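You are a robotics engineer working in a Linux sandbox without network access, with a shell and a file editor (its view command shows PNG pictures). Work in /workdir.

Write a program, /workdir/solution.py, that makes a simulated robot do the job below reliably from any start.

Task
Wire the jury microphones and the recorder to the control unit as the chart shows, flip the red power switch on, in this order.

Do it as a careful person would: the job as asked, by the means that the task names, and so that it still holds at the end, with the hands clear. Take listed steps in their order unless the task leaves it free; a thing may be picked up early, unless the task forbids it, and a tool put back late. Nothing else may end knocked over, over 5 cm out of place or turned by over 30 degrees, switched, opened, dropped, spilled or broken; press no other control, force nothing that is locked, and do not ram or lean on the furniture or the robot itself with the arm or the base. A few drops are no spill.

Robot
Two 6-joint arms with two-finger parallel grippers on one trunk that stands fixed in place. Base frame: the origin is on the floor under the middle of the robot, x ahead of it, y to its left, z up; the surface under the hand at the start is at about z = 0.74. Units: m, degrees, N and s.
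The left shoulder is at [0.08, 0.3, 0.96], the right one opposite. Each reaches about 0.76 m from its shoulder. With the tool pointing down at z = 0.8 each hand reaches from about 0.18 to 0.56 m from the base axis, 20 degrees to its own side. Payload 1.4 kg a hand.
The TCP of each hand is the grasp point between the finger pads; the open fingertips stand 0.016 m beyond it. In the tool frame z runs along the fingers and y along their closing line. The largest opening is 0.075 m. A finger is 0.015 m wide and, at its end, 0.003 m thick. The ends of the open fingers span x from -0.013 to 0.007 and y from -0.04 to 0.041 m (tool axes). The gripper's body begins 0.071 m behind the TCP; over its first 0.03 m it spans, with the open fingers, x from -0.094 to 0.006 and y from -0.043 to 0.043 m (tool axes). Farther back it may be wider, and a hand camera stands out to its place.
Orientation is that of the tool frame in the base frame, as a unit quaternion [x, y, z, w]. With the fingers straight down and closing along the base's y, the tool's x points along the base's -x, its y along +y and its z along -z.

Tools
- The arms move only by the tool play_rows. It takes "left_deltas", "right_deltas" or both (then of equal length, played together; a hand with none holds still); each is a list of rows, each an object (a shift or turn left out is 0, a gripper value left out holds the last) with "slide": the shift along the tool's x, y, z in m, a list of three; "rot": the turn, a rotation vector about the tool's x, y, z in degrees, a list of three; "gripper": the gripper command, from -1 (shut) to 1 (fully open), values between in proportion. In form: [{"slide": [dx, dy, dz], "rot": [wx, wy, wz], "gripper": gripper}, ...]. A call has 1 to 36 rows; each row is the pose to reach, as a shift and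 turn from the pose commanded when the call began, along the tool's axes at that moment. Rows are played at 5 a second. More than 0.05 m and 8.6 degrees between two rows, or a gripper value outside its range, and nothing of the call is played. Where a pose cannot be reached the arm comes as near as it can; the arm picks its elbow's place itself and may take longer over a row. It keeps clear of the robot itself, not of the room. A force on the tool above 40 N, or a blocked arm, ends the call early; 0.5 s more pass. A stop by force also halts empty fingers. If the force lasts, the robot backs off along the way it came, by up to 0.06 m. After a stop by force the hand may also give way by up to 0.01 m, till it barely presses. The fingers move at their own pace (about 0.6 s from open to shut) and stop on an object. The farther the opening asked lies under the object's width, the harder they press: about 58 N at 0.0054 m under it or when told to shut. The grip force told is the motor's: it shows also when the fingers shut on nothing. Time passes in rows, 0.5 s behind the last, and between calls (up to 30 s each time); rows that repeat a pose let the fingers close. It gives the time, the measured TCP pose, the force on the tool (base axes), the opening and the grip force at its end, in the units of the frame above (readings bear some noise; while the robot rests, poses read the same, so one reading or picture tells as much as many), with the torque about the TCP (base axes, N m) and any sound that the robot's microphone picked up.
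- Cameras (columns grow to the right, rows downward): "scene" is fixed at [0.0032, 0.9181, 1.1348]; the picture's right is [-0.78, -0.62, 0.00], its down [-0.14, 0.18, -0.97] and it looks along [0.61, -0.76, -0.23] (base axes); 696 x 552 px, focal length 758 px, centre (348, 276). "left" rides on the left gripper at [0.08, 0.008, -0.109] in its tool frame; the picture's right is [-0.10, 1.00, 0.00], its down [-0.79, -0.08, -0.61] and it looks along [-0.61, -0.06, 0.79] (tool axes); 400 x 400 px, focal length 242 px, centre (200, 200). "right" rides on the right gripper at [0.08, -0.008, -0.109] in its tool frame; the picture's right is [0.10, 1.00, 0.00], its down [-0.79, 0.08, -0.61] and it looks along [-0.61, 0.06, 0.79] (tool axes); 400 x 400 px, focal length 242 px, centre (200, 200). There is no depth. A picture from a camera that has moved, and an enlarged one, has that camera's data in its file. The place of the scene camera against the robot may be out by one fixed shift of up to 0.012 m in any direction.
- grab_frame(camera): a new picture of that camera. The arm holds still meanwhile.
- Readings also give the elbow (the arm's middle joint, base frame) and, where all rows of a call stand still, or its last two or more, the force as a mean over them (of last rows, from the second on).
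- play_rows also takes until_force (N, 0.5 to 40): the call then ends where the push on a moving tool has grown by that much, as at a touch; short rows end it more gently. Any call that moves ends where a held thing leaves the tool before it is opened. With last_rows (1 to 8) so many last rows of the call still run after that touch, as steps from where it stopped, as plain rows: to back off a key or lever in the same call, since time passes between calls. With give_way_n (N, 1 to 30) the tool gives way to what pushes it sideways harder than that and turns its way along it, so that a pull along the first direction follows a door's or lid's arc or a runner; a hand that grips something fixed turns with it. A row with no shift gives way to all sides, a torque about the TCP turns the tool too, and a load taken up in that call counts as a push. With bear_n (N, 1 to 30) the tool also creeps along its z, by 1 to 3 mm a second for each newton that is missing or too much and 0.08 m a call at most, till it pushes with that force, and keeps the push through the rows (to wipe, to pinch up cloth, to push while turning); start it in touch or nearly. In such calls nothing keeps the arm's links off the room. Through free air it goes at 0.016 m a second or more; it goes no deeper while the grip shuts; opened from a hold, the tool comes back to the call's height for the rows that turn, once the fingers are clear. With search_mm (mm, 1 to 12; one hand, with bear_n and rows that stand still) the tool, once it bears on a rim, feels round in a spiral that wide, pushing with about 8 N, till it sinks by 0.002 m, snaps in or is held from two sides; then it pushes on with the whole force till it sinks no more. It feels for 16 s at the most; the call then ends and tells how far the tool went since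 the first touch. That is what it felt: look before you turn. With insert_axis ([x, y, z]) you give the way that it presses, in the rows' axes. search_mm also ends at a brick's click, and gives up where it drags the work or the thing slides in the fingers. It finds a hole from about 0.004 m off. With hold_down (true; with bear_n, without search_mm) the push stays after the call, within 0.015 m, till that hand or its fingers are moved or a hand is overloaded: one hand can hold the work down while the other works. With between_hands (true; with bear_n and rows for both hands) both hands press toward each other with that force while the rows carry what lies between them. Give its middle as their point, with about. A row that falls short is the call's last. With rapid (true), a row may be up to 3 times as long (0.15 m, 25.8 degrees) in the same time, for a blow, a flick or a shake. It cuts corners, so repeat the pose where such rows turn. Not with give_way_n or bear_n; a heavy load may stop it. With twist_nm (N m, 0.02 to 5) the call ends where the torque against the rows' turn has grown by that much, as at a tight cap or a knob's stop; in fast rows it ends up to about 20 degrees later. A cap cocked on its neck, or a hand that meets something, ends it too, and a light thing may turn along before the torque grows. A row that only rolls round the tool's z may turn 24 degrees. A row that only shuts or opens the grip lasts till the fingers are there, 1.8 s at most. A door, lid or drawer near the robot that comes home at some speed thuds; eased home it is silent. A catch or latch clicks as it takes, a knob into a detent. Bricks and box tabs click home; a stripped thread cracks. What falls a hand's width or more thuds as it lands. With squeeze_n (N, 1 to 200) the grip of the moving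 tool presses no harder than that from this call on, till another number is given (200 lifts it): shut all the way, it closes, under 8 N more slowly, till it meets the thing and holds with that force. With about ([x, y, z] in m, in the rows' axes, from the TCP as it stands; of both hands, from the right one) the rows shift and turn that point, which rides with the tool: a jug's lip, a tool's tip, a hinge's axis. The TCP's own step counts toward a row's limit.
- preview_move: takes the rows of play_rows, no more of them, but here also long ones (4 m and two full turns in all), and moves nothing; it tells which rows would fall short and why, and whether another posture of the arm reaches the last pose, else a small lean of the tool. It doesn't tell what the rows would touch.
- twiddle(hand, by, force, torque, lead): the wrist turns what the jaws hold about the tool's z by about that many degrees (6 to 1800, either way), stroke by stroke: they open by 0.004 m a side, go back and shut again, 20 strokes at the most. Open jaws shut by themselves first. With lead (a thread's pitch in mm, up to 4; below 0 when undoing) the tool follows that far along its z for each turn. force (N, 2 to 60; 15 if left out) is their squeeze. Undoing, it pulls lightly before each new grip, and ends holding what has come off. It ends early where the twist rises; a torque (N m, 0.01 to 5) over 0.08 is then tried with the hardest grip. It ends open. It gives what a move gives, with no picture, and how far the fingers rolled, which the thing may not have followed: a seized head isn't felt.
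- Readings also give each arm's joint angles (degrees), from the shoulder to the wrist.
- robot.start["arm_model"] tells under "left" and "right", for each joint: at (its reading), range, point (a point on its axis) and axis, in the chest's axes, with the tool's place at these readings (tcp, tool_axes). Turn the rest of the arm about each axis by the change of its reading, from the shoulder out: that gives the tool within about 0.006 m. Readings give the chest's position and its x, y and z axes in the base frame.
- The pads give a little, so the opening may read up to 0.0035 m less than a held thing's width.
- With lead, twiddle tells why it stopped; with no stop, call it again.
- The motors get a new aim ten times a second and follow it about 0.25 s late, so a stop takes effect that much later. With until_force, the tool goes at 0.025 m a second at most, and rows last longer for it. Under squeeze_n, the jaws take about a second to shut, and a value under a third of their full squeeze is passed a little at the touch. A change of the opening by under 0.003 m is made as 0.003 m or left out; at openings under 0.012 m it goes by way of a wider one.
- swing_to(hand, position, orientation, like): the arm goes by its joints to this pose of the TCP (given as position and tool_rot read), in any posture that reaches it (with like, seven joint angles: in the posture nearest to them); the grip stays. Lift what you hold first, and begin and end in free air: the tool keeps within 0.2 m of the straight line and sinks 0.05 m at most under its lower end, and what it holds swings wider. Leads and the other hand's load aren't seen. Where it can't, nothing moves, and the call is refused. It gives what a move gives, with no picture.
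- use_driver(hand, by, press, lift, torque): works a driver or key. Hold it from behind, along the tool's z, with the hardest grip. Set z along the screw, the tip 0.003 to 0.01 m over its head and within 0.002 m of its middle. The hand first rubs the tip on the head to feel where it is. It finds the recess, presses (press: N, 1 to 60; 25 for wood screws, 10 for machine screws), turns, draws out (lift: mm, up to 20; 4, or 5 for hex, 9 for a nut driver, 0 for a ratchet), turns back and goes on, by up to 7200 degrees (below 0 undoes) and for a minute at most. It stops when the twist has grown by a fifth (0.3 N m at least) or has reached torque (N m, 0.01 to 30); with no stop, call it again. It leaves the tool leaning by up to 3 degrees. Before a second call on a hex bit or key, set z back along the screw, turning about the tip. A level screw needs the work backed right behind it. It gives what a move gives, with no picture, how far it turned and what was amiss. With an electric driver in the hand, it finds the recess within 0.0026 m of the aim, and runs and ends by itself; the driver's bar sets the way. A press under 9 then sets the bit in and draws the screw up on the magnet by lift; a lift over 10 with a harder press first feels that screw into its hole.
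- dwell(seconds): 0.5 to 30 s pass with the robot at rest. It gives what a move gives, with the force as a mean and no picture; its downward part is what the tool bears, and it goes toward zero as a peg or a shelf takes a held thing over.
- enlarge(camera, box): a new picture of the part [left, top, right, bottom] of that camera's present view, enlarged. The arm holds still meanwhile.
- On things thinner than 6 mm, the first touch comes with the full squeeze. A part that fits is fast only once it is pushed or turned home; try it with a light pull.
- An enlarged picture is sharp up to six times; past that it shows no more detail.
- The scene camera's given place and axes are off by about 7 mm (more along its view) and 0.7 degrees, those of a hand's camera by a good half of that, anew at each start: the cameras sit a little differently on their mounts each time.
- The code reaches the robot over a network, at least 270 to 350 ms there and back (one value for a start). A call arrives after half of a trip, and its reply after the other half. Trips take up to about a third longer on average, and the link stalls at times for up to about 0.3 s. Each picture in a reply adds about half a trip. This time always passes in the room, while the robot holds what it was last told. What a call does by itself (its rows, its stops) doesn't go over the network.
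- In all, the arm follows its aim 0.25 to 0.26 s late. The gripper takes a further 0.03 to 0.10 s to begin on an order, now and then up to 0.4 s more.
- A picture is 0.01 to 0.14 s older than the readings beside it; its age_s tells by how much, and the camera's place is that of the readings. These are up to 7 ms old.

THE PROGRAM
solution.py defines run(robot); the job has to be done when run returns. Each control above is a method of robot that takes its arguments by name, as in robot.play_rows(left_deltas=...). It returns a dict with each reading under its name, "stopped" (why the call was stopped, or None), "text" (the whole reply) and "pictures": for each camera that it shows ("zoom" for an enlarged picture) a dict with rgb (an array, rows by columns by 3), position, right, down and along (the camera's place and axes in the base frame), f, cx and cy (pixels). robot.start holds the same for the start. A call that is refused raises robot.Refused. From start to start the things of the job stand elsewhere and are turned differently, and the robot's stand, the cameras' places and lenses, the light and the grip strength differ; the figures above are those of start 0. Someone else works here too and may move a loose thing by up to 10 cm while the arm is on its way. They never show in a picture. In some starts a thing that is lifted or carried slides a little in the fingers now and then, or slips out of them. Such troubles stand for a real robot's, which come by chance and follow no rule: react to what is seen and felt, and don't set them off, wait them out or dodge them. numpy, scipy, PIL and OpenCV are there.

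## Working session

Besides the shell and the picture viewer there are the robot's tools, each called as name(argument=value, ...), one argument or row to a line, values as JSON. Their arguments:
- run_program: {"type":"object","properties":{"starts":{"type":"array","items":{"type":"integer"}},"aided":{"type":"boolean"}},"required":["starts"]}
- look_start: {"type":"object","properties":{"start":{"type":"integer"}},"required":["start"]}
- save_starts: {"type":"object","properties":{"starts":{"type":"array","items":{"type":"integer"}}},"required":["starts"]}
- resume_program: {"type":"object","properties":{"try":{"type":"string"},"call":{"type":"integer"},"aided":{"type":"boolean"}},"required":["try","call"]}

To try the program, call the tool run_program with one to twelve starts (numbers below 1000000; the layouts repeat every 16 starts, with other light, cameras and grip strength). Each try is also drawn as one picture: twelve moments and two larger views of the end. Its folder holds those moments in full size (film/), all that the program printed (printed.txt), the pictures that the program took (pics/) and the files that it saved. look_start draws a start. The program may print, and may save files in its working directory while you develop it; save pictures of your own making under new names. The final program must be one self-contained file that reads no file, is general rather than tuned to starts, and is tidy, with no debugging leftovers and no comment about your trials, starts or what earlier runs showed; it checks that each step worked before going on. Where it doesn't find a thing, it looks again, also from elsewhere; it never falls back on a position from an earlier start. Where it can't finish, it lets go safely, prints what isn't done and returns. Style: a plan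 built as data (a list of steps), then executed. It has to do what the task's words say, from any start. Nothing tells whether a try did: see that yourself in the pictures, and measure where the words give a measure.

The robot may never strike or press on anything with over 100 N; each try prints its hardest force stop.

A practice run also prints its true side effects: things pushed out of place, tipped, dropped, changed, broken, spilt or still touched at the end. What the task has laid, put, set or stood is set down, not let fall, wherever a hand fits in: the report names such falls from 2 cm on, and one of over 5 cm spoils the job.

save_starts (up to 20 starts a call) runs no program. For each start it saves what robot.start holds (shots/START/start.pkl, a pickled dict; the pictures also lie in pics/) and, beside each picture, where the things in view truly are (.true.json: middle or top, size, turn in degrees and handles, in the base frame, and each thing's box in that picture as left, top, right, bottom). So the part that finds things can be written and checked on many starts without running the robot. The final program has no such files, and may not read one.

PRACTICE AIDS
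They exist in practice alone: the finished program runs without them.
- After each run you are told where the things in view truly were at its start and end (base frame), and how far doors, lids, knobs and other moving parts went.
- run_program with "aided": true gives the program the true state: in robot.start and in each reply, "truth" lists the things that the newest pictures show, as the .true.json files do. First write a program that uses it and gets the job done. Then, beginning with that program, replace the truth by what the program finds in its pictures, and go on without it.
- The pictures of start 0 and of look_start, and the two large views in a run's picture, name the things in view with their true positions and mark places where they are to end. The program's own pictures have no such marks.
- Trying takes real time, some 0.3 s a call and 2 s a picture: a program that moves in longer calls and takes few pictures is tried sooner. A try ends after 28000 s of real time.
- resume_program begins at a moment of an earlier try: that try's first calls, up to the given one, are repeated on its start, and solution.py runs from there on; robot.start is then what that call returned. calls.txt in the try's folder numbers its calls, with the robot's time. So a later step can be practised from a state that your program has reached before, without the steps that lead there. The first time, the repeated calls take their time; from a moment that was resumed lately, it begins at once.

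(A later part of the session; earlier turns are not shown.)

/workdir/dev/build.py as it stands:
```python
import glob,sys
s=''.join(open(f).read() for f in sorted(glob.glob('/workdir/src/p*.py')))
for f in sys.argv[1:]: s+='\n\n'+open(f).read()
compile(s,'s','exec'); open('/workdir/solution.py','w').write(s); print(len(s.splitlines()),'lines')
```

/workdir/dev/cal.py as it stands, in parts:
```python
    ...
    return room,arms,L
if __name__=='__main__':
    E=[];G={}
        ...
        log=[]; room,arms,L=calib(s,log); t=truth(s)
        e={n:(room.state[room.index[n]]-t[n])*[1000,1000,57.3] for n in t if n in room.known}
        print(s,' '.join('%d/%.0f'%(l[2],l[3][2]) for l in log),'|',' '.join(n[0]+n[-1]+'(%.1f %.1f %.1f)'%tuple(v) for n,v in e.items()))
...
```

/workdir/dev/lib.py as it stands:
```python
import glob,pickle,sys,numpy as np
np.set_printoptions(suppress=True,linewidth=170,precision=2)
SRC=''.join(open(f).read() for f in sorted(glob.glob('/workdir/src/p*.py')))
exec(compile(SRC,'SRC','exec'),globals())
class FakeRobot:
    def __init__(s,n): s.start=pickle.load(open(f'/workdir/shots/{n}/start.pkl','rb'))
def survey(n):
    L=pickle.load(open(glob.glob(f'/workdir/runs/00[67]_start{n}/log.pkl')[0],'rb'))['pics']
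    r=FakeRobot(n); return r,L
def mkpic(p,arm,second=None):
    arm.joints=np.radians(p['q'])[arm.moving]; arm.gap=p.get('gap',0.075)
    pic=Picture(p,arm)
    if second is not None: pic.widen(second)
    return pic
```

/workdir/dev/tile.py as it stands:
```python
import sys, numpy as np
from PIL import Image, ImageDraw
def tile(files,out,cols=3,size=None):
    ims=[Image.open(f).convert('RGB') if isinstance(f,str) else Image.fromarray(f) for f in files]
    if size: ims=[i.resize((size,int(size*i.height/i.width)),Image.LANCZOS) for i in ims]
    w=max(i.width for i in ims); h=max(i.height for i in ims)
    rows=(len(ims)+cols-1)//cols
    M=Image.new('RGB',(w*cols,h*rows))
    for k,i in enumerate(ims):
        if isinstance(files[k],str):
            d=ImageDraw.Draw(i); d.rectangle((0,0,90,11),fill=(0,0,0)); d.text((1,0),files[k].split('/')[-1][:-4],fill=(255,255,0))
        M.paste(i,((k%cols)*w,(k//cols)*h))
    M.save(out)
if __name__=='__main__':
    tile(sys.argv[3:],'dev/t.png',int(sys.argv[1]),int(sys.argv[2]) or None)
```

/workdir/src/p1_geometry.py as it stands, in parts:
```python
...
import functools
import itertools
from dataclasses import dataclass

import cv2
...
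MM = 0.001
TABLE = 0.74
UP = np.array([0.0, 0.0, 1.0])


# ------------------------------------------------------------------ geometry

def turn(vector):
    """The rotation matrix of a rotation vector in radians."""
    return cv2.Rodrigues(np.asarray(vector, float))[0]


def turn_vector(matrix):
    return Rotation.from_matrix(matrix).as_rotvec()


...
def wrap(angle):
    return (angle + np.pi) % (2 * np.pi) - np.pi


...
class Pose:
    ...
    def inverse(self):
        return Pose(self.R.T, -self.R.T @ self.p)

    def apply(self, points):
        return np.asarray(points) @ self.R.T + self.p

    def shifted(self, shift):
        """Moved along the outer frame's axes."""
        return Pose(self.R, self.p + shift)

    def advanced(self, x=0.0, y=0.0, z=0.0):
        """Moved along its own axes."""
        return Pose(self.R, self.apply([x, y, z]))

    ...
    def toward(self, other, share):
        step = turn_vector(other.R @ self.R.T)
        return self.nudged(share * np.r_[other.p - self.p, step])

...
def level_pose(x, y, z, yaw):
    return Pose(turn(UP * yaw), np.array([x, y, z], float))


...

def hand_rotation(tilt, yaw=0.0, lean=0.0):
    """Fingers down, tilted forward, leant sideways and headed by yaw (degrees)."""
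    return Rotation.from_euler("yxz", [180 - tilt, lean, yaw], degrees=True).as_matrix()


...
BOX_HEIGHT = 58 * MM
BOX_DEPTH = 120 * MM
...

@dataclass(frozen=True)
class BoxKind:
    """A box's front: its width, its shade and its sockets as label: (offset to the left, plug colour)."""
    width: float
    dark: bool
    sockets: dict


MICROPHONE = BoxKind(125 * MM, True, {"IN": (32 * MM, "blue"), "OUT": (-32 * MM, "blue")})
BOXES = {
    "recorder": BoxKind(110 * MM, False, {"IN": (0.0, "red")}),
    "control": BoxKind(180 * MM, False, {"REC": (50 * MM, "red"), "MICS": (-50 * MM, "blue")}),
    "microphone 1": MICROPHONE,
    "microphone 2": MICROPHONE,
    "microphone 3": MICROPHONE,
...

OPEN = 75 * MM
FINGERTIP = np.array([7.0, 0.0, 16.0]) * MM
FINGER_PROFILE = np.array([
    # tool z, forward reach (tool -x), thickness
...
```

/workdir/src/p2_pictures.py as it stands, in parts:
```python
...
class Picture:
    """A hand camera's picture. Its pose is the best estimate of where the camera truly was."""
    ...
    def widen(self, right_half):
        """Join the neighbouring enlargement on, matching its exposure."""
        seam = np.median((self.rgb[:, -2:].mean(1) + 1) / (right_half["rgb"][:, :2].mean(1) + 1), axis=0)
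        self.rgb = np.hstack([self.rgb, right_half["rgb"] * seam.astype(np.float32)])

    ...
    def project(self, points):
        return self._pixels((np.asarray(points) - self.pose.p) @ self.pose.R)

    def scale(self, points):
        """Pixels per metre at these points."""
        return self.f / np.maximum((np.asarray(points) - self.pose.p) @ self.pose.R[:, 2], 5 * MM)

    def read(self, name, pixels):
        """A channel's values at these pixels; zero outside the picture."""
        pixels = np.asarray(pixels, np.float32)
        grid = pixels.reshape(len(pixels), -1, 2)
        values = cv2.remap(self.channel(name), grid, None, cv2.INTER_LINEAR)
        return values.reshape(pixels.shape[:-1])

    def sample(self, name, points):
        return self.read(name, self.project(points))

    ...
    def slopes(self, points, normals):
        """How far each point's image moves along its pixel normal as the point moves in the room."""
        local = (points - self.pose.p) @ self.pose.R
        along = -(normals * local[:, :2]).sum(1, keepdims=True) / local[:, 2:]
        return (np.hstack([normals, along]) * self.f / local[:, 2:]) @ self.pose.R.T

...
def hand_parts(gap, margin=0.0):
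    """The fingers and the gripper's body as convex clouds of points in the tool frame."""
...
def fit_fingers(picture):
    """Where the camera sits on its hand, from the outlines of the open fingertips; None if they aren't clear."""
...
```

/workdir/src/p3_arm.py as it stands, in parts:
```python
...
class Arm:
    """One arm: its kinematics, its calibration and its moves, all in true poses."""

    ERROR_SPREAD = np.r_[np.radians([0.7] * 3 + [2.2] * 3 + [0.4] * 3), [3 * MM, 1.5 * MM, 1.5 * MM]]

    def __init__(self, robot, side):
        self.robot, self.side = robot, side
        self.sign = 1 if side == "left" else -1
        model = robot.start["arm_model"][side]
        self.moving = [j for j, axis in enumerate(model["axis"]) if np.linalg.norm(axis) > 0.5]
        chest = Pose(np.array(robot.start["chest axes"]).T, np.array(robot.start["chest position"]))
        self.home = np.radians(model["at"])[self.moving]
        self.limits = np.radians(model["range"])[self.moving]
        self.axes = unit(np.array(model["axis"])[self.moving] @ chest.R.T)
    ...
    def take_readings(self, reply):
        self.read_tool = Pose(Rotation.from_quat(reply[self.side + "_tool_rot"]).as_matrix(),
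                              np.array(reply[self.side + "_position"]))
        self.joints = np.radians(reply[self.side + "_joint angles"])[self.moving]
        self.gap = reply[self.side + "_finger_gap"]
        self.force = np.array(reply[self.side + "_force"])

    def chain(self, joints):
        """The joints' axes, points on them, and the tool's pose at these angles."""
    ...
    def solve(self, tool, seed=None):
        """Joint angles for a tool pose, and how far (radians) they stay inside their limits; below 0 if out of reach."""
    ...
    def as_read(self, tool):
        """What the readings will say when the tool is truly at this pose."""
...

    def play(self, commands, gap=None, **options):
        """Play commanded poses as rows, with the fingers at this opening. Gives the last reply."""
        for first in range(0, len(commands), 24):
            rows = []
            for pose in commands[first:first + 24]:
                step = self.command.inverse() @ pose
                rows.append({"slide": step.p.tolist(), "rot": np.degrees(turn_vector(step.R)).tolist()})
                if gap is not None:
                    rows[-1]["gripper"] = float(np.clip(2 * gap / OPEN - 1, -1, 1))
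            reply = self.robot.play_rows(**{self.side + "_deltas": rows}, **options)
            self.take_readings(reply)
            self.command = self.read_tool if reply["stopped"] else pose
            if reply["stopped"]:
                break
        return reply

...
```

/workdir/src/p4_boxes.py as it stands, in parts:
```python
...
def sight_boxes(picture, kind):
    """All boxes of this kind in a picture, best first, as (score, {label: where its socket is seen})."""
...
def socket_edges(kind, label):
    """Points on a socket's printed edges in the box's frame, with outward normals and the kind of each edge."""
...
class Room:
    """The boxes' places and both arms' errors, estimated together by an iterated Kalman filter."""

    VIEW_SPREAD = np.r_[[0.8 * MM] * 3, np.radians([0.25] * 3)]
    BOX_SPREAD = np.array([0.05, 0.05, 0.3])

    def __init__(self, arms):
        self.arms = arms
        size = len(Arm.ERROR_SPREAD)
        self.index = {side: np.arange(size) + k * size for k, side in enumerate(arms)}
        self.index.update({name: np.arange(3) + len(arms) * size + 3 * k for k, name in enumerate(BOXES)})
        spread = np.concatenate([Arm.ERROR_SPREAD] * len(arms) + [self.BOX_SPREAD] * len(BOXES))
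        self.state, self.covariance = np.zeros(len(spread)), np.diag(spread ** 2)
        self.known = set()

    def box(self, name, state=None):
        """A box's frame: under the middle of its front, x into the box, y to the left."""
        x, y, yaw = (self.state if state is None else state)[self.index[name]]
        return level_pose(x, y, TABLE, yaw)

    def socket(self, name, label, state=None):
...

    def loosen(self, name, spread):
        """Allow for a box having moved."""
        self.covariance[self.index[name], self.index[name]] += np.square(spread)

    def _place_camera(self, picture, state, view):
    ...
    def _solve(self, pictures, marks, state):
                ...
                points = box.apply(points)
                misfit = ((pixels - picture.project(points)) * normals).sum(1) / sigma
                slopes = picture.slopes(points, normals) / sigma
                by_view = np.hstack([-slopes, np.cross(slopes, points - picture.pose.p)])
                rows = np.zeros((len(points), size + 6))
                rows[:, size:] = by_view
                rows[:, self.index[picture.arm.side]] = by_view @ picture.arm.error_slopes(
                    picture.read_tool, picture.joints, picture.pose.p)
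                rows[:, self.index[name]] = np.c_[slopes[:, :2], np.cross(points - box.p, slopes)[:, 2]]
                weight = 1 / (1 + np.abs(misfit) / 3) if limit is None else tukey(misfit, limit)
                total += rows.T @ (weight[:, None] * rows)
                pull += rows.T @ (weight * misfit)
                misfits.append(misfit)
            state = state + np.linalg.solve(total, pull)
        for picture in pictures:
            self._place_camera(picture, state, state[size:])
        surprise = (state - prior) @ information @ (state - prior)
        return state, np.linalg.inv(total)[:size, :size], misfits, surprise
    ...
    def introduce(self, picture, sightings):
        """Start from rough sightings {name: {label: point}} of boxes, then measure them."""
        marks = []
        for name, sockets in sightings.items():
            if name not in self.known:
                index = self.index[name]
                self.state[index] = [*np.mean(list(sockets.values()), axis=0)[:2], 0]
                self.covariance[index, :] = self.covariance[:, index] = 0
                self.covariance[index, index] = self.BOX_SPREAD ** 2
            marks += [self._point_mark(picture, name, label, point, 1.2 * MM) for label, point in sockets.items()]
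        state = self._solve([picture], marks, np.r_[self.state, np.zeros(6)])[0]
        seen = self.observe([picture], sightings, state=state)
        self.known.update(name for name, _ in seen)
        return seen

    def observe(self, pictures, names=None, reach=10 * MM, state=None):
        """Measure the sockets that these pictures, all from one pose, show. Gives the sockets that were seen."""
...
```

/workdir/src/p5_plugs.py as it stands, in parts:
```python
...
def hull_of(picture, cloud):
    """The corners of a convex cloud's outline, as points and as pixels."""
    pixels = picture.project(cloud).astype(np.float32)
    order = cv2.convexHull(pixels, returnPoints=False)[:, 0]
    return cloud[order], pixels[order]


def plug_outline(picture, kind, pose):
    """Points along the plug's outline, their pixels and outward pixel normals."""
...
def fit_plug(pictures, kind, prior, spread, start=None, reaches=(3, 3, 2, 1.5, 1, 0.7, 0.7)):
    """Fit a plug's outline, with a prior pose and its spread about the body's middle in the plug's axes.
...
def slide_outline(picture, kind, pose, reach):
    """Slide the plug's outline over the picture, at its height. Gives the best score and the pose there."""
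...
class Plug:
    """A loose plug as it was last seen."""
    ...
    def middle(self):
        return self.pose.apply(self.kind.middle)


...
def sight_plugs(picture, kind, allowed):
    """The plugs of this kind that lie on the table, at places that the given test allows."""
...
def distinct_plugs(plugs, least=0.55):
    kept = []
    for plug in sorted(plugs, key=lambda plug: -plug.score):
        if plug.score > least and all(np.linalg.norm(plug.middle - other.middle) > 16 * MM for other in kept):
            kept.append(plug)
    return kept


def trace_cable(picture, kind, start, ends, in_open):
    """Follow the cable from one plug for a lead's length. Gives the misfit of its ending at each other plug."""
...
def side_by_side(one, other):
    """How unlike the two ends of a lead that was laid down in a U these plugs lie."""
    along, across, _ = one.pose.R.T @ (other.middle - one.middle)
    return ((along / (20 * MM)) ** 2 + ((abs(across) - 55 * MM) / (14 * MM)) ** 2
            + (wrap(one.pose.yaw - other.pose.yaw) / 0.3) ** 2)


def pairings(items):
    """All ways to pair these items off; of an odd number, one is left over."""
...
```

View /workdir/dev/t.png

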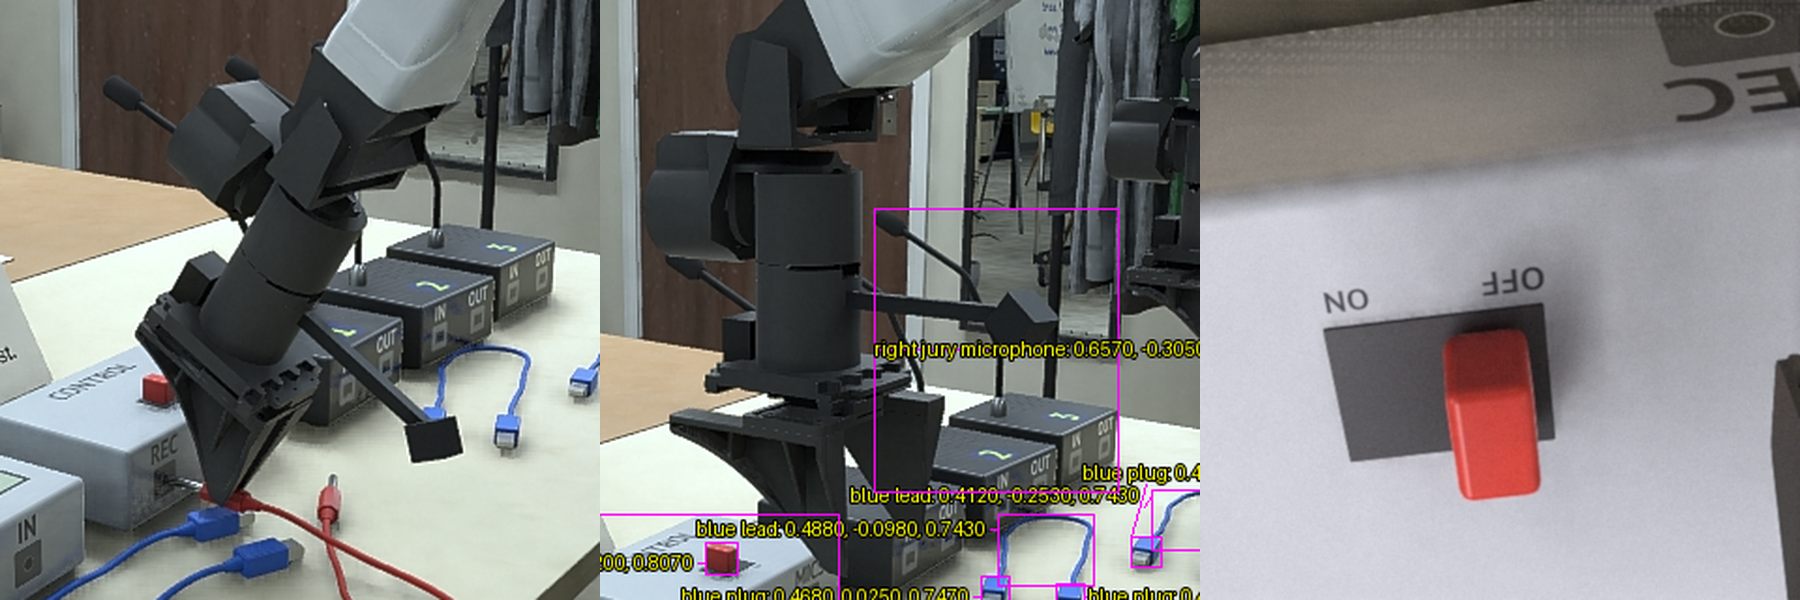

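```bash
cd /workdir; export OMP_NUM_THREADS=1 OPENBLAS_NUM_THREADS=1
python - <<'E'
import re
def sub(f,a,b):
    s=open(f).read(); assert a in s,(f,a); open(f,'w').write(s.replace(a,b))
f='src/p1_geometry.py'
sub(f,'''def hand_rotation(tilt, yaw=0.0, lean=0.0):
    """Fingers down, tilted forward, leant sideways and headed by yaw (degrees)."""
    return Rotation.from_euler("yxz", [180 - tilt, lean, yaw], degrees=True).as_matrix()
''','''def hand_pose(x, y, z, tilt, yaw=0.0, lean=0.0):
    """Fingers down, tilted forward, headed by yaw and leant sideways (degrees)."""
    return Pose(Rotation.from_euler("yxz", [180 - tilt, lean, yaw], degrees=True).as_matrix(), np.array([x, y, z]))


def hand_numbers(pose):
    """The arguments of hand_pose that give this pose."""
    pitch, lean, yaw = Rotation.from_matrix(pose.R * [-1, 1, -1]).as_euler("yxz", degrees=True)
    return np.r_[pose.p, -pitch, yaw, lean]


def raised(pose, height):
    return pose.shifted(UP * max(0.0, height - pose.p[2]))
''')
sub(f,'''UP = np.array([0.0, 0.0, 1.0])
''','''UP = np.array([0.0, 0.0, 1.0])


class Trouble(Exception):
    """Something didn't work out; it may be tried again."""
''')
f='src/p3_arm.py'
s=open(f).read(); s=s[:s.index('    def play(self')]
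s+='''    def reaches(self, tool):
        seed = self.home.copy()
        seed[-1] = np.radians(np.clip(hand_numbers(tool)[4], -100, 100))
        return self.solve(tool, seed + self.errors[:6])[1] > np.radians(3) + np.abs(self.errors[3:6]).max()

    def play(self, commands, gap=None, **options):
        """Play commanded poses as rows, with the fingers at this opening. Gives whether all of them ran."""
        for first in range(0, len(commands), 24):
            rows = []
            for pose in commands[first:first + 24]:
                step = self.command.inverse() @ pose
                rows.append({"slide": step.p.tolist(), "rot": np.degrees(turn_vector(step.R)).tolist()})
                if gap is not None:
                    rows[-1]["gripper"] = float(np.clip(2 * gap / OPEN - 1, -1, 1))
            reply = self.robot.play_rows(**{self.side + "_deltas": rows}, **options)
            self.take_readings(reply)
            if reply["stopped"] or "out of reach" in reply["text"]:
                self.command = self.read_tool
                return False
            self.command = pose
        return True

    def steer(self, *commands, stride=30 * MM, gap=None, **options):
        """Take the command through these poses in straight lines, a stride to a row, and rest at the last."""
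        rows, last = [], hand_numbers(self.command)
        for numbers in map(hand_numbers, commands):
            way = numbers - last
            count = int(max(np.linalg.norm(way[:3]) / stride, np.abs(way[3:]).sum() / 8)) + 1
            rows += [hand_pose(*(last + way * (k + 1) / count)) for k in range(count)]
            last = numbers
        return self.play(rows + rows[-1:], gap, **options)

    def move(self, *tools, **options):
        """Go through these true poses."""
        if not self.steer(*map(self.as_read, tools), **options):
            raise Trouble(f"the {self.side} arm was stopped on its way")

    def travel(self, tool, gap=None):
        """Go to a pose by a way that passes over the boxes."""
        self.command = self.read_tool
        self.move(raised(self.tool, TRAVEL_HEIGHT), raised(tool, TRAVEL_HEIGHT), tool, gap=gap)

    def approach(self, tool, stride=8 * MM):
        """Go to a pose nearby, making up for half of what the soft joints have left the hand off its command."""
        slack = self.command.toward(self.read_tool, 0.5).inverse() @ self.command
        if not self.steer(self.as_read(tool) @ slack, stride=stride):
            raise Trouble(f"the {self.side} arm was stopped on its way")

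    def yielding(self, point, force):
        """How far the command has to lie beyond the tool, in the tool's frame, to push with this force at a point."""
        axes, points, tool = self.chain(self.joints)
        torques = np.cross(axes, point - points) @ force
        return tool.inverse() @ self.chain(self.joints + torques / self.STIFFNESS)[2]

    def set_fingers(self, gap):
        self.play([self.command] * 4, gap)

    def zoom(self, box):
        return self.robot.enlarge(camera=self.side, box=[int(edge) for edge in box])["pictures"]["zoom"]

    def wide_picture(self):
        """The half of the camera's view that the fingers leave free, enlarged twice."""
        picture = Picture(self.zoom([0, 0, 200, 200]), self)
        picture.widen(self.zoom([200, 0, 400, 200]))
        return picture

    def close_picture(self, point, width):
        """An enlargement of a field this wide around where this point should be."""
        local = (self.tool @ self.mount).inverse().apply(point)
        size = int(np.clip(self.focal * width / local[2], 68, 240))
        corner = np.clip(self.focal * local[:2] / local[2] + 200 - size / 2, 0, 400 - size).astype(int)
        return Picture(self.zoom([*corner, *(corner + size)]), self)
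'''
s=s.replace('''1.5 * MM]]
''','''1.5 * MM]]
    STIFFNESS = np.array([300, 300, 300, 12, 12, 12])  # N m per radian, shoulder to wrist
''',1)
s=s.replace('''        self.force = np.array(reply[self.side + "_force"])
''','''        self.force = np.array(reply[self.side + "_force"])
        self.heard = " ".join(line for line in reply["text"].splitlines() if line.startswith("heard"))
''')
open(f,'w').write(s)
sub('src/p1_geometry.py','OPEN = 75 * MM\n','OPEN = 75 * MM\nTRAVEL_HEIGHT = TABLE + 0.11\n')
f='src/p4_boxes.py'
sub(f,'BOX_SPREAD = np.array([0.05, 0.05, 0.3])','BOX_SPREAD = np.array([0.05, 0.05, 0.3, 0.8 * MM, 0.01])  # x, y, yaw, and the lift and roll from a cable beneath')
sub(f,'''        self.index.update({name: np.arange(3) + len(arms) * size + 3 * k for k, name in enumerate(BOXES)})
''','''        self.index.update({name: np.arange(5) + len(arms) * size + 5 * k for k, name in enumerate(BOXES)})
''')
sub(f,'''        x, y, yaw = (self.state if state is None else state)[self.index[name]]
        return level_pose(x, y, TABLE, yaw)
''','''        x, y, yaw, lift, roll = (self.state if state is None else state)[self.index[name]]
        return level_pose(x, y, TABLE + lift, yaw) @ Pose(turn([roll, 0, 0]), np.zeros(3))
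''')
sub(f,'''                rows[:, self.index[name]] = np.c_[slopes[:, :2], np.cross(points - box.p, slopes)[:, 2]]
''','''                by_turn = np.cross(points - box.p, slopes)
                rows[:, self.index[name]] = np.c_[slopes[:, :2], by_turn[:, 2], slopes[:, 2], by_turn @ box.R[:, 0]]
''')
sub(f,'''axis=0)[:2], 0]''','''axis=0)[:2], 0, 0, 0]''')
sub(f,'''    def loosen(self, name, spread):
        """Allow for a box having moved."""
        self.covariance[self.index[name], self.index[name]] += np.square(spread)
''','''    def clearance(self, points):
        """The least distance of these points from the boxes; below 0 if one is inside."""
        least = np.inf
        for name in self.known:
            half = np.array([BOX_DEPTH, BOXES[name].width, 2 * BOX_HEIGHT]) / 2
            beyond = np.abs(self.box(name).inverse().apply(points) - [half[0], 0, 0]) - half
            least = min(least, (np.linalg.norm(beyond.clip(0), axis=1) + beyond.max(1).clip(None, 0)).min())
        return least

    def loosen(self, name, shift, angle):
        """Allow for a box having moved."""
        self.covariance[self.index[name], self.index[name]] += np.square([shift, shift, angle, 0.3 * MM, 0.003])

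    def follow(self, name, label, plug):
        """Take a box to have gone along with the plug that was pushed into it."""
        front = level_pose(*plug.p, plug.yaw).advanced(y=-BOXES[name].sockets[label][0])
        self.state[self.index[name][:3]] = *front.p[:2], plug.yaw
        self.loosen(name, 5 * MM, 0.1)
''')
sub('dev/cal.py',"(room.state[room.index[n]]-t[n])","(room.state[room.index[n]][:3]-t[n])")
E
cat > src/p6_job.py <<'E'


# -------------------------------------------------------------------- grasps

GRASP_TILT = 30
GRASP_BACK = 18.5 * MM  # from the front of a plug's body to the fingertips' rear corner
CARRY_HEIGHT = TABLE + 45 * MM


def hand_points(arm, gap):
    """Points all over the fingers, the gripper's body and the camera, in the tool frame."""
    shares = np.linspace(0, 1, 4)[:, None, None]
    fingers = [(part[:4] + shares * (part[4:] - part[:4])).reshape(-1, 3) for part in hand_parts(gap)]
    camera = arm.mount.apply(np.array(list(itertools.product((-16, 16), (-16, 16), (-26, 4)))) * MM)
    return np.vstack(fingers + [camera])


@dataclass
class Grasp:
    """A way to take a plug. held is the plug's pose in the tool frame once the pads have squared it up."""
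    arm: Arm
    kind: PlugKind
    tool: Pose
    rise: np.ndarray
    gap: float
    held: Pose

    def tool_for(self, plug_pose):
        return plug_pose @ self.held.inverse()

    @property
    def plug(self):
        return self.arm.tool @ self.held


def make_grasp(arm, plug, tilt, twist, lean, gap, floor):
    """The grasp with the hand at these angles to the plug, and its lower fingertip this high over the table."""
    backward = abs(twist) > 90
    tool = hand_pose(0, 0, 0, tilt, np.degrees(wrap(plug.pose.yaw + np.radians(twist))), lean)
    squared = Pose(tool.R @ hand_pose(0, 0, 0, tilt).R.T, plug.middle)
    height = TABLE + floor + (gap / 2 + 2 * MM) * abs(np.sin(np.radians(lean)))
    depth = min(5.5 * MM, plug.middle[2] - height)
    corner = squared.apply([plug.kind.length / 2 - GRASP_BACK, 0, -depth])
    tool = tool.shifted(corner - tool.apply(FINGERTIP))
    lying = (squared @ level_pose(0, 0, 0, np.pi * backward)).advanced(*-plug.kind.middle)
    return Grasp(arm, plug.kind, tool, squared.R[:, 2], gap, tool.inverse() @ lying)


def clutter(picture, plug, grasp):
    """The share of the table under the closing fingers that other plugs and cables cover."""
    along, across = np.meshgrid(np.linspace(-6, 10, 9) * MM,
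                                np.linspace(plug.kind.width / 2 + 3 * MM, grasp.gap / 2 + 3 * MM, 6))
    corner = grasp.tool.apply(FINGERTIP)
    frame = level_pose(*corner[:2], TABLE + 4 * MM, np.radians(hand_numbers(grasp.tool)[4]))
    points = frame.apply(np.vstack([np.c_[along.ravel(), side * across.ravel(), 0 * along.ravel()] for side in (-1, 1)]))
    own = hull_of(picture, plug.pose.apply(plug.kind.body))[1]
    margin = 1.5 * MM * picture.scale(corner)
    apart = [cv2.pointPolygonTest(own, tuple(map(float, pixel)), True) < -margin for pixel in picture.project(points)]
    return np.mean((picture.sample("is blue", points) + picture.sample("is red", points)) * apart)


# ----------------------------------------------------------------------- job

class Job:
    def __init__(self, robot):
        self.arms = {side: Arm(robot, side) for side in ("left", "right")}
        self.room = Room(self.arms)
        self.seated = {}
        self.pairs = {}
        self.grasp = None
        self.busy = None

    def use(self, arm):
        """Give one arm the table; the other waits at its own side."""
        if self.busy not in (None, arm):
            self.park()
        self.busy = arm
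        return arm

    def park(self):
        self.busy.travel(hand_pose(0.30, 0.36 * self.busy.sign, 0.95, 15))
        self.busy = None

    # ---- survey

    def calibrate_hand(self, side):
        arm = self.use(self.arms[side])
        for x, y, z in ((0.33, 0.3, 0.885), (0.28, 0.36, 0.86), (0.36, 0.2, 0.87), (0.3, 0.1, 0.87)):
            arm.travel(hand_pose(x, y * arm.sign, z, 0), gap=OPEN)
            mount = fit_fingers(Picture(arm.zoom([100, 80, 300, 280]), arm))
            if mount is not None:
                arm.mount = mount
                return
        raise Trouble(f"the {side} camera doesn't show its fingertips")

    def find_boxes(self, side, names):
        """Find these boxes, which stand in this order from left to right."""
        arm = self.use(self.arms[side])
        sighted = {BOXES[name]: [] for name in names}
        for x, y, yaw in ((0.36, 0.22, 0), (0.36, 0.36, 0), (0.36, 0.08, 0), (0.3, 0.28, 10), (0.3, 0.14, -10)):
            arm.travel(hand_pose(x, y * arm.sign, 0.92, 36, yaw * arm.sign), gap=0)
            picture = arm.wide_picture()
            for kind, found in sighted.items():
                found += [(score, np.mean(list(sockets.values()), axis=0)[1], picture, sockets)
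                          for score, sockets in sight_boxes(picture, kind)[:4] if score > kind.least_score]
            rows = [row for row in itertools.product(*(sighted[BOXES[name]] for name in names))
                    if all(0.11 < left[1] - right[1] < 0.27 for left, right in zip(row, row[1:]))]
            if rows:
                row = dict(zip(names, max(rows, key=lambda row: sum(box[0] for box in row))))
                for source in dict.fromkeys(box[2] for box in row.values()):
                    self.room.introduce(source, {name: box[3] for name, box in row.items() if box[2] is source})
            if self.room.known.issuperset(names):
                return
        raise Trouble("not found: " + ", ".join(name for name in names if name not in self.room.known))

    def measure_boxes(self, side, names):
        """Look at these boxes from close by; that also calibrates the arm."""
        arm = self.use(self.arms[side])
        for name in names:
            self.view_box(arm, name)

    def view_box(self, arm, name):
        for offset, yaw in ((0.0, 0), (0.04, -15), (-0.04, 15)):
            box = self.room.box(name)
            arm.travel(hand_pose(box.p[0] - 0.12, box.p[1] + offset, 0.87, 40, yaw), gap=0)
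            if any(seen == name for seen, _ in self.room.observe([arm.wide_picture()], reach=20 * MM)):
                return
        raise Trouble(f"the {name} isn't where it was")

    def sight_leads(self, kind):
        """The loose plugs of this kind, and the pictures that show them."""
        expected = sum(colour == kind.colour for colour, *_ in LEADS) * 2 - list(self.seated.values()).count(kind)
        plugs, pictures = [], []
        for x, y, tilt in ((0.28, 0.18, 12), (0.26, 0.1, -4), (0.3, 0.32, 18)):
            for arm in sorted(self.arms.values(), key=lambda arm: arm is not self.busy):
                self.use(arm).travel(hand_pose(x, y * arm.sign, 1.015, tilt), gap=0)
                pictures.append(arm.wide_picture())
                plugs += sight_plugs(pictures[-1], kind, self.room.in_open)
            plugs = distinct_plugs(plugs)
            if sum(plug.score > 0.7 for plug in plugs) >= expected:
                break
        return plugs[:expected], pictures

    def pair_plugs(self, kind, fixed=None):
        """Pair the loose plugs into leads; fixed is the seated end of a lead whose other end is loose."""
        plugs, pictures = self.sight_leads(kind)
        plugs += [fixed] if fixed else []
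        costs = np.zeros((len(plugs), len(plugs)))
        if len(plugs) > 2:
            poses = [plug.pose for plug in plugs]
            traced = np.min([[trace_cable(picture, kind, pose, poses, self.room.in_open) for pose in poses]
                             for picture in pictures], axis=0)
            costs += np.minimum(traced, traced.T).clip(0, 30)
            for (i, one), (j, other) in itertools.combinations(enumerate(plugs), 2):
                costs[i, j] += min(15, self.unlikeness(one, other, fixed))
        best = min(pairings(list(range(len(plugs)))), key=lambda pairs: sum(costs[pair] for pair in pairs))
        pairs = [(plugs[i], plugs[j]) for i, j in best]
        if fixed is None:
            self.pairs[kind] = pairs
        return pairs

    def unlikeness(self, one, other, fixed):
        """How badly two plugs fit to being one lead, going by how they lie and by the last pairing."""
        def strayed(plug, earlier):
            return (np.linalg.norm(plug.middle - earlier.middle) / (20 * MM)) ** 2

        if other is fixed:
            return min(5, strayed(one, self.mate))
        earlier = [order for pair in self.pairs.get(one.kind, []) for order in (pair, pair[::-1])]
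        return min([side_by_side(one, other)] + [strayed(one, a) + strayed(other, b) + 2 for a, b in earlier])

    # ---- wiring

    def connect(self, colour, left, right):
        """Join two sockets with a lead."""
        kind = PLUGS[colour]
        for attempt in range(14):
            done = [socket for socket in (left, right) if socket in self.seated]
            if len(done) == 2:
                return
            try:
                plug, socket = self.second_end(kind, done[0], left, right) if done else self.first_end(kind, left, right)
                self.plug_in(plug, socket)
            except Trouble as trouble:
                print(f"{' '.join(left)} to {' '.join(right)}: {trouble}; trying again")
                self.let_go()
        raise Trouble("too many tries")

    def first_end(self, kind, left, right):
        """Of the leftmost lead, the plug nearer to the boxes, and the socket that leaves the cable uncrossed."""
        pairs = self.pair_plugs(kind)
        if not pairs:
            raise Trouble(f"no {kind.colour} lead in sight")
        pair = max(pairs, key=lambda pair: sum(plug.pose.apply([-0.08, 0, 0])[1] for plug in pair))
        plug, self.mate = sorted(pair, key=lambda plug: -plug.middle[0])
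        return plug, left if plug.pose.inverse().apply(self.mate.middle)[1] < 0 else right

    def second_end(self, kind, done, left, right):
        fixed = Plug(kind, self.room.socket(*done), 1.0)
        for plug, other in self.pair_plugs(kind, fixed):
            if other is fixed:
                self.mate = plug
                return plug, right if done == left else left
        raise Trouble("the lead's loose end isn't in sight")

    def plug_in(self, plug, socket):
        grasp = self.pick(plug, socket)
        if not self.fit_to_insert(grasp, socket):
            return self.set_down(grasp, socket)
        self.carry(grasp, socket)
        self.insert(grasp, socket)

    def fit_to_insert(self, grasp, socket):
        tool = grasp.tool_for(self.room.socket(*socket))
        points = tool.apply(hand_points(grasp.arm, grasp.kind.width))
        return (self.room.clearance(points) > 0.3 * MM and points[:, 2].min() > TABLE + 12 * MM
                and abs(hand_numbers(tool)[4]) < 45 and grasp.arm.reaches(tool)
                and grasp.arm.reaches(tool.shifted([-0.07, 0, 0.02])))

    def choose_grasp(self, plug, socket, arms, picture=None):
        options = []
        for arm, tilt, twist, lean in itertools.product(
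                arms, (GRASP_TILT, 15, 0), (0, -10, 10, -20, 20, 180, 165, 195), (0, -12, 12, -22, 22)):
            cost = ((GRASP_TILT - tilt) / 15 + min(abs(twist), abs(twist - 180)) / 8 + abs(lean) / 7
                    + 10 * (tilt < GRASP_TILT or abs(twist) > 90) - 3 * arm.sign * self.room.socket(*socket).p[1])
            options.append((cost, arm, tilt, twist, lean))
        best, least = None, np.inf
        for cost, arm, tilt, twist, lean in sorted(options, key=lambda option: option[0]):
            if cost >= least:
                break
            grasp = make_grasp(arm, plug, tilt, twist, lean, plug.kind.width + 14 * MM, 1.5 * MM)
            if not (arm.reaches(grasp.tool) and arm.reaches(raised(grasp.tool, TRAVEL_HEIGHT))):
                continue
            if cost < 9 and not self.fit_to_insert(grasp, socket):
                cost += 10
            for play, floor in itertools.product(np.array([14, 10, 7]) * MM, (1.5 * MM, 5 * MM)):
                sweep = plug.kind.length * abs(np.sin(np.radians(twist))) / 2
                grasp = make_grasp(arm, plug, tilt, twist, lean, plug.kind.width + play + sweep, floor)
                room = self.room.clearance(grasp.tool.apply(hand_points(arm, grasp.gap)))
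                covered = 0 if picture is None else clutter(picture, plug, grasp)
                total = (cost + (14 * MM - play) / (7 * MM) + 4 * np.clip(1 - room / (8 * MM), 0, None)
                         + (2 + 5 * covered if floor > 2 * MM else min(60 * covered, 8)))
                if room > 1.5 * MM and total < least:
                    best, least = grasp, total
        if best is None:
            raise Trouble("no way to take the plug")
        return best

    def measure_plug(self, plug, pictures, reach):
        """Fit a loose plug to close pictures."""
        pose = slide_outline(pictures[-1], plug.kind, plug.pose, reach)[1] if reach else plug.pose
        spread = np.r_[10 * MM, 10 * MM, 2 * MM, np.radians([8, 4, 15])]
        pose, agreed = fit_plug(pictures, plug.kind, pose, spread)
        if agreed < 0.5:
            raise Trouble("the plug isn't where it was")
        return Plug(plug.kind, pose, agreed)

    def pick(self, plug, socket):
        grasp = self.choose_grasp(plug, socket, self.arms.values())
        arm = self.use(grasp.arm)
        heading = hand_numbers(grasp.tool)[4]
        ahead = level_pose(*plug.middle, np.radians(heading))
        views = [hand_pose(*ahead.apply([lead, 0, 0.09]), tilt, heading) for lead, tilt in ((0.03, 0), (0.01, 10), (-0.02, 20))]
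        arm.travel(next(filter(arm.reaches, views), raised(grasp.tool, TRAVEL_HEIGHT)), gap=0.05)
        above = arm.close_picture(plug.middle, 0.11)
        plug = self.measure_plug(plug, [above], 20 * MM)
        grasp = self.choose_grasp(plug, socket, [arm], above)
        arm.move(grasp.tool.shifted(grasp.rise * 0.07), grasp.tool.shifted(grasp.rise * 0.022), gap=grasp.gap)
        nearer = self.measure_plug(plug, [arm.close_picture(plug.middle, 0.07)], 0)
        shift = nearer.middle - plug.middle
        if np.linalg.norm(shift) > 8 * MM:
            raise Trouble("the plug has moved")
        grasp.tool = grasp.tool.shifted(shift * [1, 1, 0])
        arm.approach(grasp.tool)
        arm.approach(grasp.tool)
        self.grasp = grasp
        grasp.held = grasp.held.shifted((arm.tool.inverse() @ grasp.tool).p * [1, 0, 1])
        arm.set_fingers(0)
        if not -2.2 * MM < arm.gap - plug.kind.width < 1.2 * MM:
            raise Trouble(f"the fingers closed to {arm.gap / MM:.1f} mm")
        self.measure_held(grasp)
        return grasp

    def measure_held(self, grasp):
        """Measure how the plug sits in the fingers."""
        arm, kind = grasp.arm, grasp.kind
        if arm.gap < kind.width - 5 * MM:
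            raise Trouble("the plug has slipped out")
        picture = arm.close_picture(grasp.plug.apply(kind.middle), 0.06)
        prior = picture.tool @ grasp.held
        spread = np.r_[2 * MM, 0.7 * MM, 1.5 * MM, np.radians([1.5, 3, 1])]
        pose, agreed = fit_plug([picture], kind, prior, spread)
        if agreed < 0.5:
            raise Trouble("the plug isn't square in the fingers")
        grasp.held = picture.tool.inverse() @ pose

    def front_line(self):
        return min(self.room.box(name).apply([0, way * BOXES[name].width / 2, 0])[0] for name in BOXES for way in (-1, 1))

    def bring(self, grasp, target):
        """Carry the plug low over the table to this pose, keeping away from the boxes."""
        start = grasp.plug
        lifted = start.shifted(start.R[:, 2] * 0.02)
        ends = [raised(level_pose(min(pose.p[0], self.front_line() - 0.04), *pose.p[1:], pose.yaw), CARRY_HEIGHT)
                for pose in (lifted, target)]
        grasp.arm.move(*map(grasp.tool_for, [lifted, *ends, target]), stride=15 * MM)

    def carry(self, grasp, socket):
        """Bring the plug beside its socket and measure both there."""
        name, label = socket
        side = -np.sign(BOXES[name].sockets[label][0]) or -1
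        for offset, height in ((0.036 * side, 0.02), (-0.036 * side, 0.02), (0.045 * side, 0.035)):
            self.bring(grasp, self.room.socket(*socket).advanced(-grasp.kind.tip - 0.04, offset, height))
            self.measure_held(grasp)
            self.room.loosen(name, 1 * MM, 0.01)
            picture = grasp.arm.close_picture(self.room.box(name).apply([0, 0, 0.03]), 0.15)
            if socket in self.room.observe([picture], [name]):
                return
        raise Trouble("the socket isn't where it was")

    def insert(self, grasp, socket):
        arm, kind = grasp.arm, grasp.kind
        for attempt in range(4):
            mouth = self.room.socket(*socket)
            arm.command = arm.read_tool if attempt else arm.command
            arm.move(grasp.tool_for(mouth.advanced(-kind.tip - 16 * MM)), stride=10 * MM)
            if self.push(grasp, mouth):
                break
            self.measure_held(grasp)
        else:
            raise Trouble("the plug doesn't go in")
        self.room.follow(*socket, grasp.plug)
        self.seated[socket] = kind
        self.release()
        self.view_box(arm, socket[0])

    def push(self, grasp, mouth):
        """Feed the plug into the socket and press with a growing force. Gives whether it clicked."""
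        arm, kind = grasp.arm, grasp.kind
        force, clicked = 0.0, False
        slack = arm.read_tool.inverse() @ arm.command
        for _ in range(45):
            plug = grasp.plug
            depth = kind.tip + mouth.inverse().apply(plug.p)[0] - 0.25 * MM * force
            inside = depth > 6 * MM
            if force > (27 if inside else 6) or depth > kind.tip + 35 * MM:
                break
            if inside:
                aim = level_pose(*plug.p, plug.yaw).advanced(x=4 * MM)
            else:
                aim = mouth.advanced(x=depth - kind.tip + 0.25 * MM * force + 4 * MM)
            load = arm.yielding(plug.p, force * aim.R[:, 0])
            target = arm.as_read(grasp.tool_for(aim))
            ran = arm.steer(target @ load @ slack, stride=8 * MM)
            clicked = bool(re.search("snap|click", arm.heard))
            if clicked or not ran:
                break
            lag = -aim.inverse().apply(grasp.plug.p)[0]
            if depth < -6 * MM:
                slack = slack.toward(arm.read_tool.inverse() @ arm.command, 0.5)
            else:
                force = max(0.0, force + 0.25 * lag / MM + (1.5 if lag > 2 * MM and inside else 0))
        arm.steer(arm.read_tool @ slack, stride=10 * MM)
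        return clicked

    def set_down(self, grasp, socket):
        """Lay the plug down where it can be taken in the right way."""
        arm, plug = grasp.arm, grasp.plug
        heading = np.radians(hand_numbers(arm.tool)[4])
        for yaw in np.radians([0, 20, 40, 60, 80]) * np.sign(plug.yaw):
            place = level_pose(min(plug.p[0], self.front_line() - 0.09), plug.p[1], TABLE + 8 * MM, yaw)
            if arm.reaches(grasp.tool_for(place)):
                break
        self.bring(grasp, raised(place, CARRY_HEIGHT))
        arm.move(grasp.tool_for(place), stride=8 * MM)
        self.release()

    def release(self):
        arm = self.grasp.arm
        arm.set_fingers(self.grasp.kind.width + 10 * MM)
        self.grasp = None
        arm.move(arm.tool.shifted(UP * 0.02 - [0.004, 0, 0]), raised(arm.tool.shifted([-0.02, 0, 0]), TRAVEL_HEIGHT), stride=12 * MM)

    def let_go(self):
        """Lay down whatever is held."""
        grasp = self.grasp
        if grasp is None:
            return
        arm = grasp.arm
        arm.command = arm.read_tool
        plug = grasp.plug
        if plug.p[2] > TABLE + 14 * MM and arm.gap > 3 * MM:
            back = plug.advanced(x=-grasp.kind.tip - 0.02)
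            place = level_pose(min(back.p[0], self.front_line() - 0.07), back.p[1], TABLE + 9 * MM, back.yaw)
            arm.steer(*[arm.as_read(grasp.tool_for(pose)) for pose in (back, raised(place, back.p[2]), place)], stride=10 * MM)
        self.release()


# ---------------------------------------------------------------------- plan

LEADS = [
    ("blue", ("control", "MICS"), ("microphone 1", "IN")),
    ("blue", ("microphone 1", "OUT"), ("microphone 2", "IN")),
    ("blue", ("microphone 2", "OUT"), ("microphone 3", "IN")),
    ("red", ("recorder", "IN"), ("control", "REC")),
]

PLAN = [
    ("calibrate the left hand", Job.calibrate_hand, ("left",)),
    ("find the recorder and the control unit", Job.find_boxes, ("left", ["recorder", "control"])),
    ("calibrate the right hand", Job.calibrate_hand, ("right",)),
    ("find the microphones", Job.find_boxes, ("right", ["microphone 1", "microphone 2", "microphone 3"])),
    ("measure from the right", Job.measure_boxes, ("right", ["microphone 3", "microphone 2", "microphone 1"])),
    ("measure from the left", Job.measure_boxes, ("left", ["recorder", "control", "microphone 1"])),
    *[(f"join {' '.join(left)} to {' '.join(right)}", Job.connect, (colour, left, right)) for colour, left, right in LEADS],
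]


def run(robot):
    job = Job(robot)
    for number, (title, step, arguments) in enumerate(PLAN):
        try:
            step(job, *arguments)
        except (Trouble, robot.Refused) as trouble:
            print(f"Could not {title}: {trouble}")
            print("Not done: " + "; ".join(title for title, *_ in PLAN[number:]))
            job.let_go()
            break
    job.park()
E
python - <<'E'
def sub(f,a,b):
    s=open(f).read(); assert a in s,(f,a); open(f,'w').write(s.replace(a,b))
f='/workdir/src/p1_geometry.py'
sub(f,'import itertools\n','import itertools\nimport re\n')
sub(f,'@dataclass(frozen=True)\nclass BoxKind','@dataclass(frozen=True, eq=False)\nclass BoxKind')
sub(f,'    dark: bool\n','    dark: bool\n    least_score: float\n')
sub(f,'BoxKind(125 * MM, True, ','BoxKind(125 * MM, True, 0.72, ')
sub(f,'BoxKind(110 * MM, False, ','BoxKind(110 * MM, False, 0.7, ')
sub(f,'BoxKind(180 * MM, False, ','BoxKind(180 * MM, False, 0.56, ')
E
cat > dev/wrap.py <<'E'


# ---- development wrapper
import pickle, traceback, io, contextlib, zlib
np.set_printoptions(suppress=True, precision=1, linewidth=200)
NOTES = []; TRACE = []; _STATE = {'calls': 0, 't': 0}
def _t(*a): TRACE.append('[%d %.0fs] ' % (_STATE['calls'], _STATE['t']) + ' '.join(str(x) for x in a))
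class _Rec:
    def __init__(s, r):
        s._r = r; s.start = r.start; s.Refused = r.Refused; s.log = []
    def __getattr__(s, name):
        def call(**kw):
            out = getattr(s._r, name)(**kw); _STATE['calls'] += 1; _STATE['t'] = out.get('time', _STATE['t'])
            s.log.append((name, kw, out))
            odd = [l for l in out['text'].split('\n') if l.startswith(('heard', 'stopped')) or 'reach' in l or 'short' in l]
            if odd: _t('   !!', odd)
            return out
        return call
def _note(tag, pic, pts=None, **kw):
    NOTES.append(dict(tag=tag, call=_STATE['calls'], rgb=cv2.imencode('.jpg', pic.rgb.clip(0, 255).astype(np.uint8), [1, 92])[1], pts=pts, **kw))
def _pp(p): return '%s %s' % (np.round(p.p * 1000, 1), np.round(Rotation.from_matrix(p.R).as_euler('xyz', degrees=True), 1))
def _hook(owner, name, after=None, before=None):
    get = (lambda: owner[name]) if isinstance(owner, dict) else (lambda: getattr(owner, name))
    try: f = get()
    except (KeyError, AttributeError): return
    def g(*a, **k):
        c = before(*a, **k) if before else None
        out = f(*a, **k)
        if after: after(out, *a, **k)
        return out
    if isinstance(owner, dict): owner[name] = g
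    else: setattr(owner, name, g)
import sys as _sys
def _fit_after(out, pictures, kind, prior, *a, **k):
    who = _sys._getframe(2).f_code.co_name
    if who == 'sight_plugs' or who.startswith('<'): return
    _note('%s %.2f' % (who[-5:], out[1]), pictures[-1], plug_outline(pictures[-1], kind, out[0])[1]); _t('  ', who, '%.2f' % out[1], _pp(out[0]), 'd', _pp(prior.inverse() @ out[0]), 'gap %.1f' % (pictures[-1].gap * 1000))
_hook(globals(), 'fit_plug', _fit_after)
def _obs_after(out, room, pictures, *a, **k):
    pic = pictures[0]; pts = [pic.project(room.box(n).apply(socket_edges(BOXES[n], l)[0])) for n in room.known for l in BOXES[n].sockets]
    _note('obs %d' % len(out), pic, np.vstack(pts) if pts else None)
    _t('   observe', sorted(n[0] + n[-1] + l for n, l in out), 'surprise %.0f' % getattr(room, 'debug', [0, 0, -1])[2], {n[0] + n[-1]: np.round(room.state[room.index[n]] * [1e3, 1e3, 57.3, 1e3, 57.3], 1).tolist() for n in {n for n, _ in out}} if len(out) < 3 else '')
_hook(Room, 'observe', _obs_after)
def _leads_after(out, job, kind, *a):
    for pic in out[1]: _note('map', pic, np.vstack([plug_outline(pic, kind, p.pose)[1] for p in out[0]]) if out[0] else None)
_hook(Job, 'sight_leads', _leads_after)
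_hook(Job, 'pair_plugs', lambda out, *a, **k: _t('pairs', [['%.0f,%.0f/%.0f %.2f' % (*(p.middle[:2] * 1000), np.degrees(p.pose.yaw), p.score) for p in q] for q in out]))
_hook(Job, 'choose_grasp', lambda g, job, plug, *a, **k: _t('   grasp', g.arm.side, np.round(hand_numbers(g.tool) * [1e3, 1e3, 1e3, 1, 1, 1]), 'gap %.0f' % (g.gap * 1000), 'plug yaw %.0f' % np.degrees(plug.pose.yaw)))
for _n in ('plug_in', 'set_down', 'let_go', 'insert', 'push', 'carry'): _hook(Job, _n, before=(lambda n: lambda *a, **k: _t(n, [x for x in a if isinstance(x, tuple)]))(_n))
def _steer_after(out, arm, *a, **k):
    fr = _sys._getframe(2)
    if fr.f_code.co_name == 'push':
        L = fr.f_locals; _t('      f %.1f' % L['force'], _pp(L['mouth'].inverse() @ L['grasp'].plug), arm.force)
_hook(Arm, 'steer', _steer_after)
_print = print
def print(*a): _t('PRINT', *a); _print(*a)
_run = run
def run(robot):
    rec = _Rec(robot)
    try:
        _run(rec)
    except Exception:
        print(traceback.format_exc()[-700:])
    finally:
        open('trace.txt', 'w').write('\n'.join(TRACE) + '\n')
        pickle.dump(dict(start=robot.start, log=rec.log, notes=NOTES), open('log.pkl', 'wb'))
E
cat > dev/notes.py <<'E'
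import sys,glob,pickle; sys.path.insert(0,'/workdir/dev')
import numpy as np, cv2
from tile import tile
def folder(run):
    r,_,s=run.partition(':'); return sorted(glob.glob(f'/workdir/runs/{int(r):03d}_start{s or "*"}'))[0]
def load(run): return pickle.load(open(folder(run)+'/log.pkl','rb'))
def render(n,size,pts=True):
    im=n['rgb'] if n['rgb'].ndim==3 else cv2.imdecode(n['rgb'],1); k=size/max(im.shape[:2]); im=cv2.resize(im,None,fx=k,fy=k,interpolation=cv2.INTER_AREA if k<1 else cv2.INTER_CUBIC)
    if pts and n.get('pts') is not None:
        for p in np.clip((n['pts']+0.5)*k-0.5,-1000,3000): cv2.circle(im,tuple(np.round(p*16).astype(int).tolist()),12,(255,255,0),-1,cv2.LINE_AA,4)
    cv2.putText(im,f"{n.get('call')} {n['tag']}",(3,14),0,0.5,(0,255,0),1); return im
def pick(run,sel):
    N=[n for n in load(run)['notes'] if 'rgb' in n]
    tags=[s for s in sel if not s[0].isdigit()]; rng=[tuple(map(int,(s.split('-')*2)[:2])) for s in sel if s[0].isdigit()]
    return [n for n in N if (not tags or any(t.lstrip('_') in n['tag'] for t in tags)) and (not rng or any(a<=n['call']<=b for a,b in rng))]
if __name__=='__main__':
    tile([render(n,int(sys.argv[3])) for n in pick(sys.argv[1],sys.argv[4:])],'/workdir/dev/t.png',int(sys.argv[2]))
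E
python - <<'E'
import sys; sys.path.insert(0,'/workdir/dev')
from lib import *
r=FakeRobot(0); A=Arm(r,'left')
print(hand_numbers(hand_pose(.4,.1,.8,30,-100,12)))
for yaw in (-110,-100,-60,0,60,90,120): 
    j,m=A.solve(hand_pose(.44,.28,.76,30,yaw)); print(yaw,np.degrees(j),np.degrees(m),A.reaches(hand_pose(.44,.28,.76,30,yaw)))
E
```

```text
[   0.4    0.1    0.8   30.  -100.    12. ]
-110 [  -3.29   45.49   93.92   53.55   62.57 -116.48] 1.5214983826267858 False
-100 [  -3.66   42.87   98.58   46.4    60.82 -105.72] 12.27679042875483 True
-60 [ -3.14  33.45 116.74  15.17  63.38 -59.68] 58.260771487521566 True
0 [  3.37  28.64 128.23  -6.95  91.65   2.91] 46.769804507480785 True
60 [  9.44  34.49 114.52  19.43 118.    66.54] 51.46475450197244 True
90 [  9.81  41.69 100.71  43.19 119.64 101.27] 16.731935169742687 True
120 [  8.38  49.2   87.37  63.2  113.19 123.73] -57.29577951308232 False
```

```bash
cd /workdir; sed -i 's/^        self.grasp = None\n        self.busy/XX/; s/^        self.pairs = {}$/        self.pairs = {}\n        self.mate = None/' src/p6_job.py; python dev/build.py dev/wrap.py
```

```text
1482 lines
```

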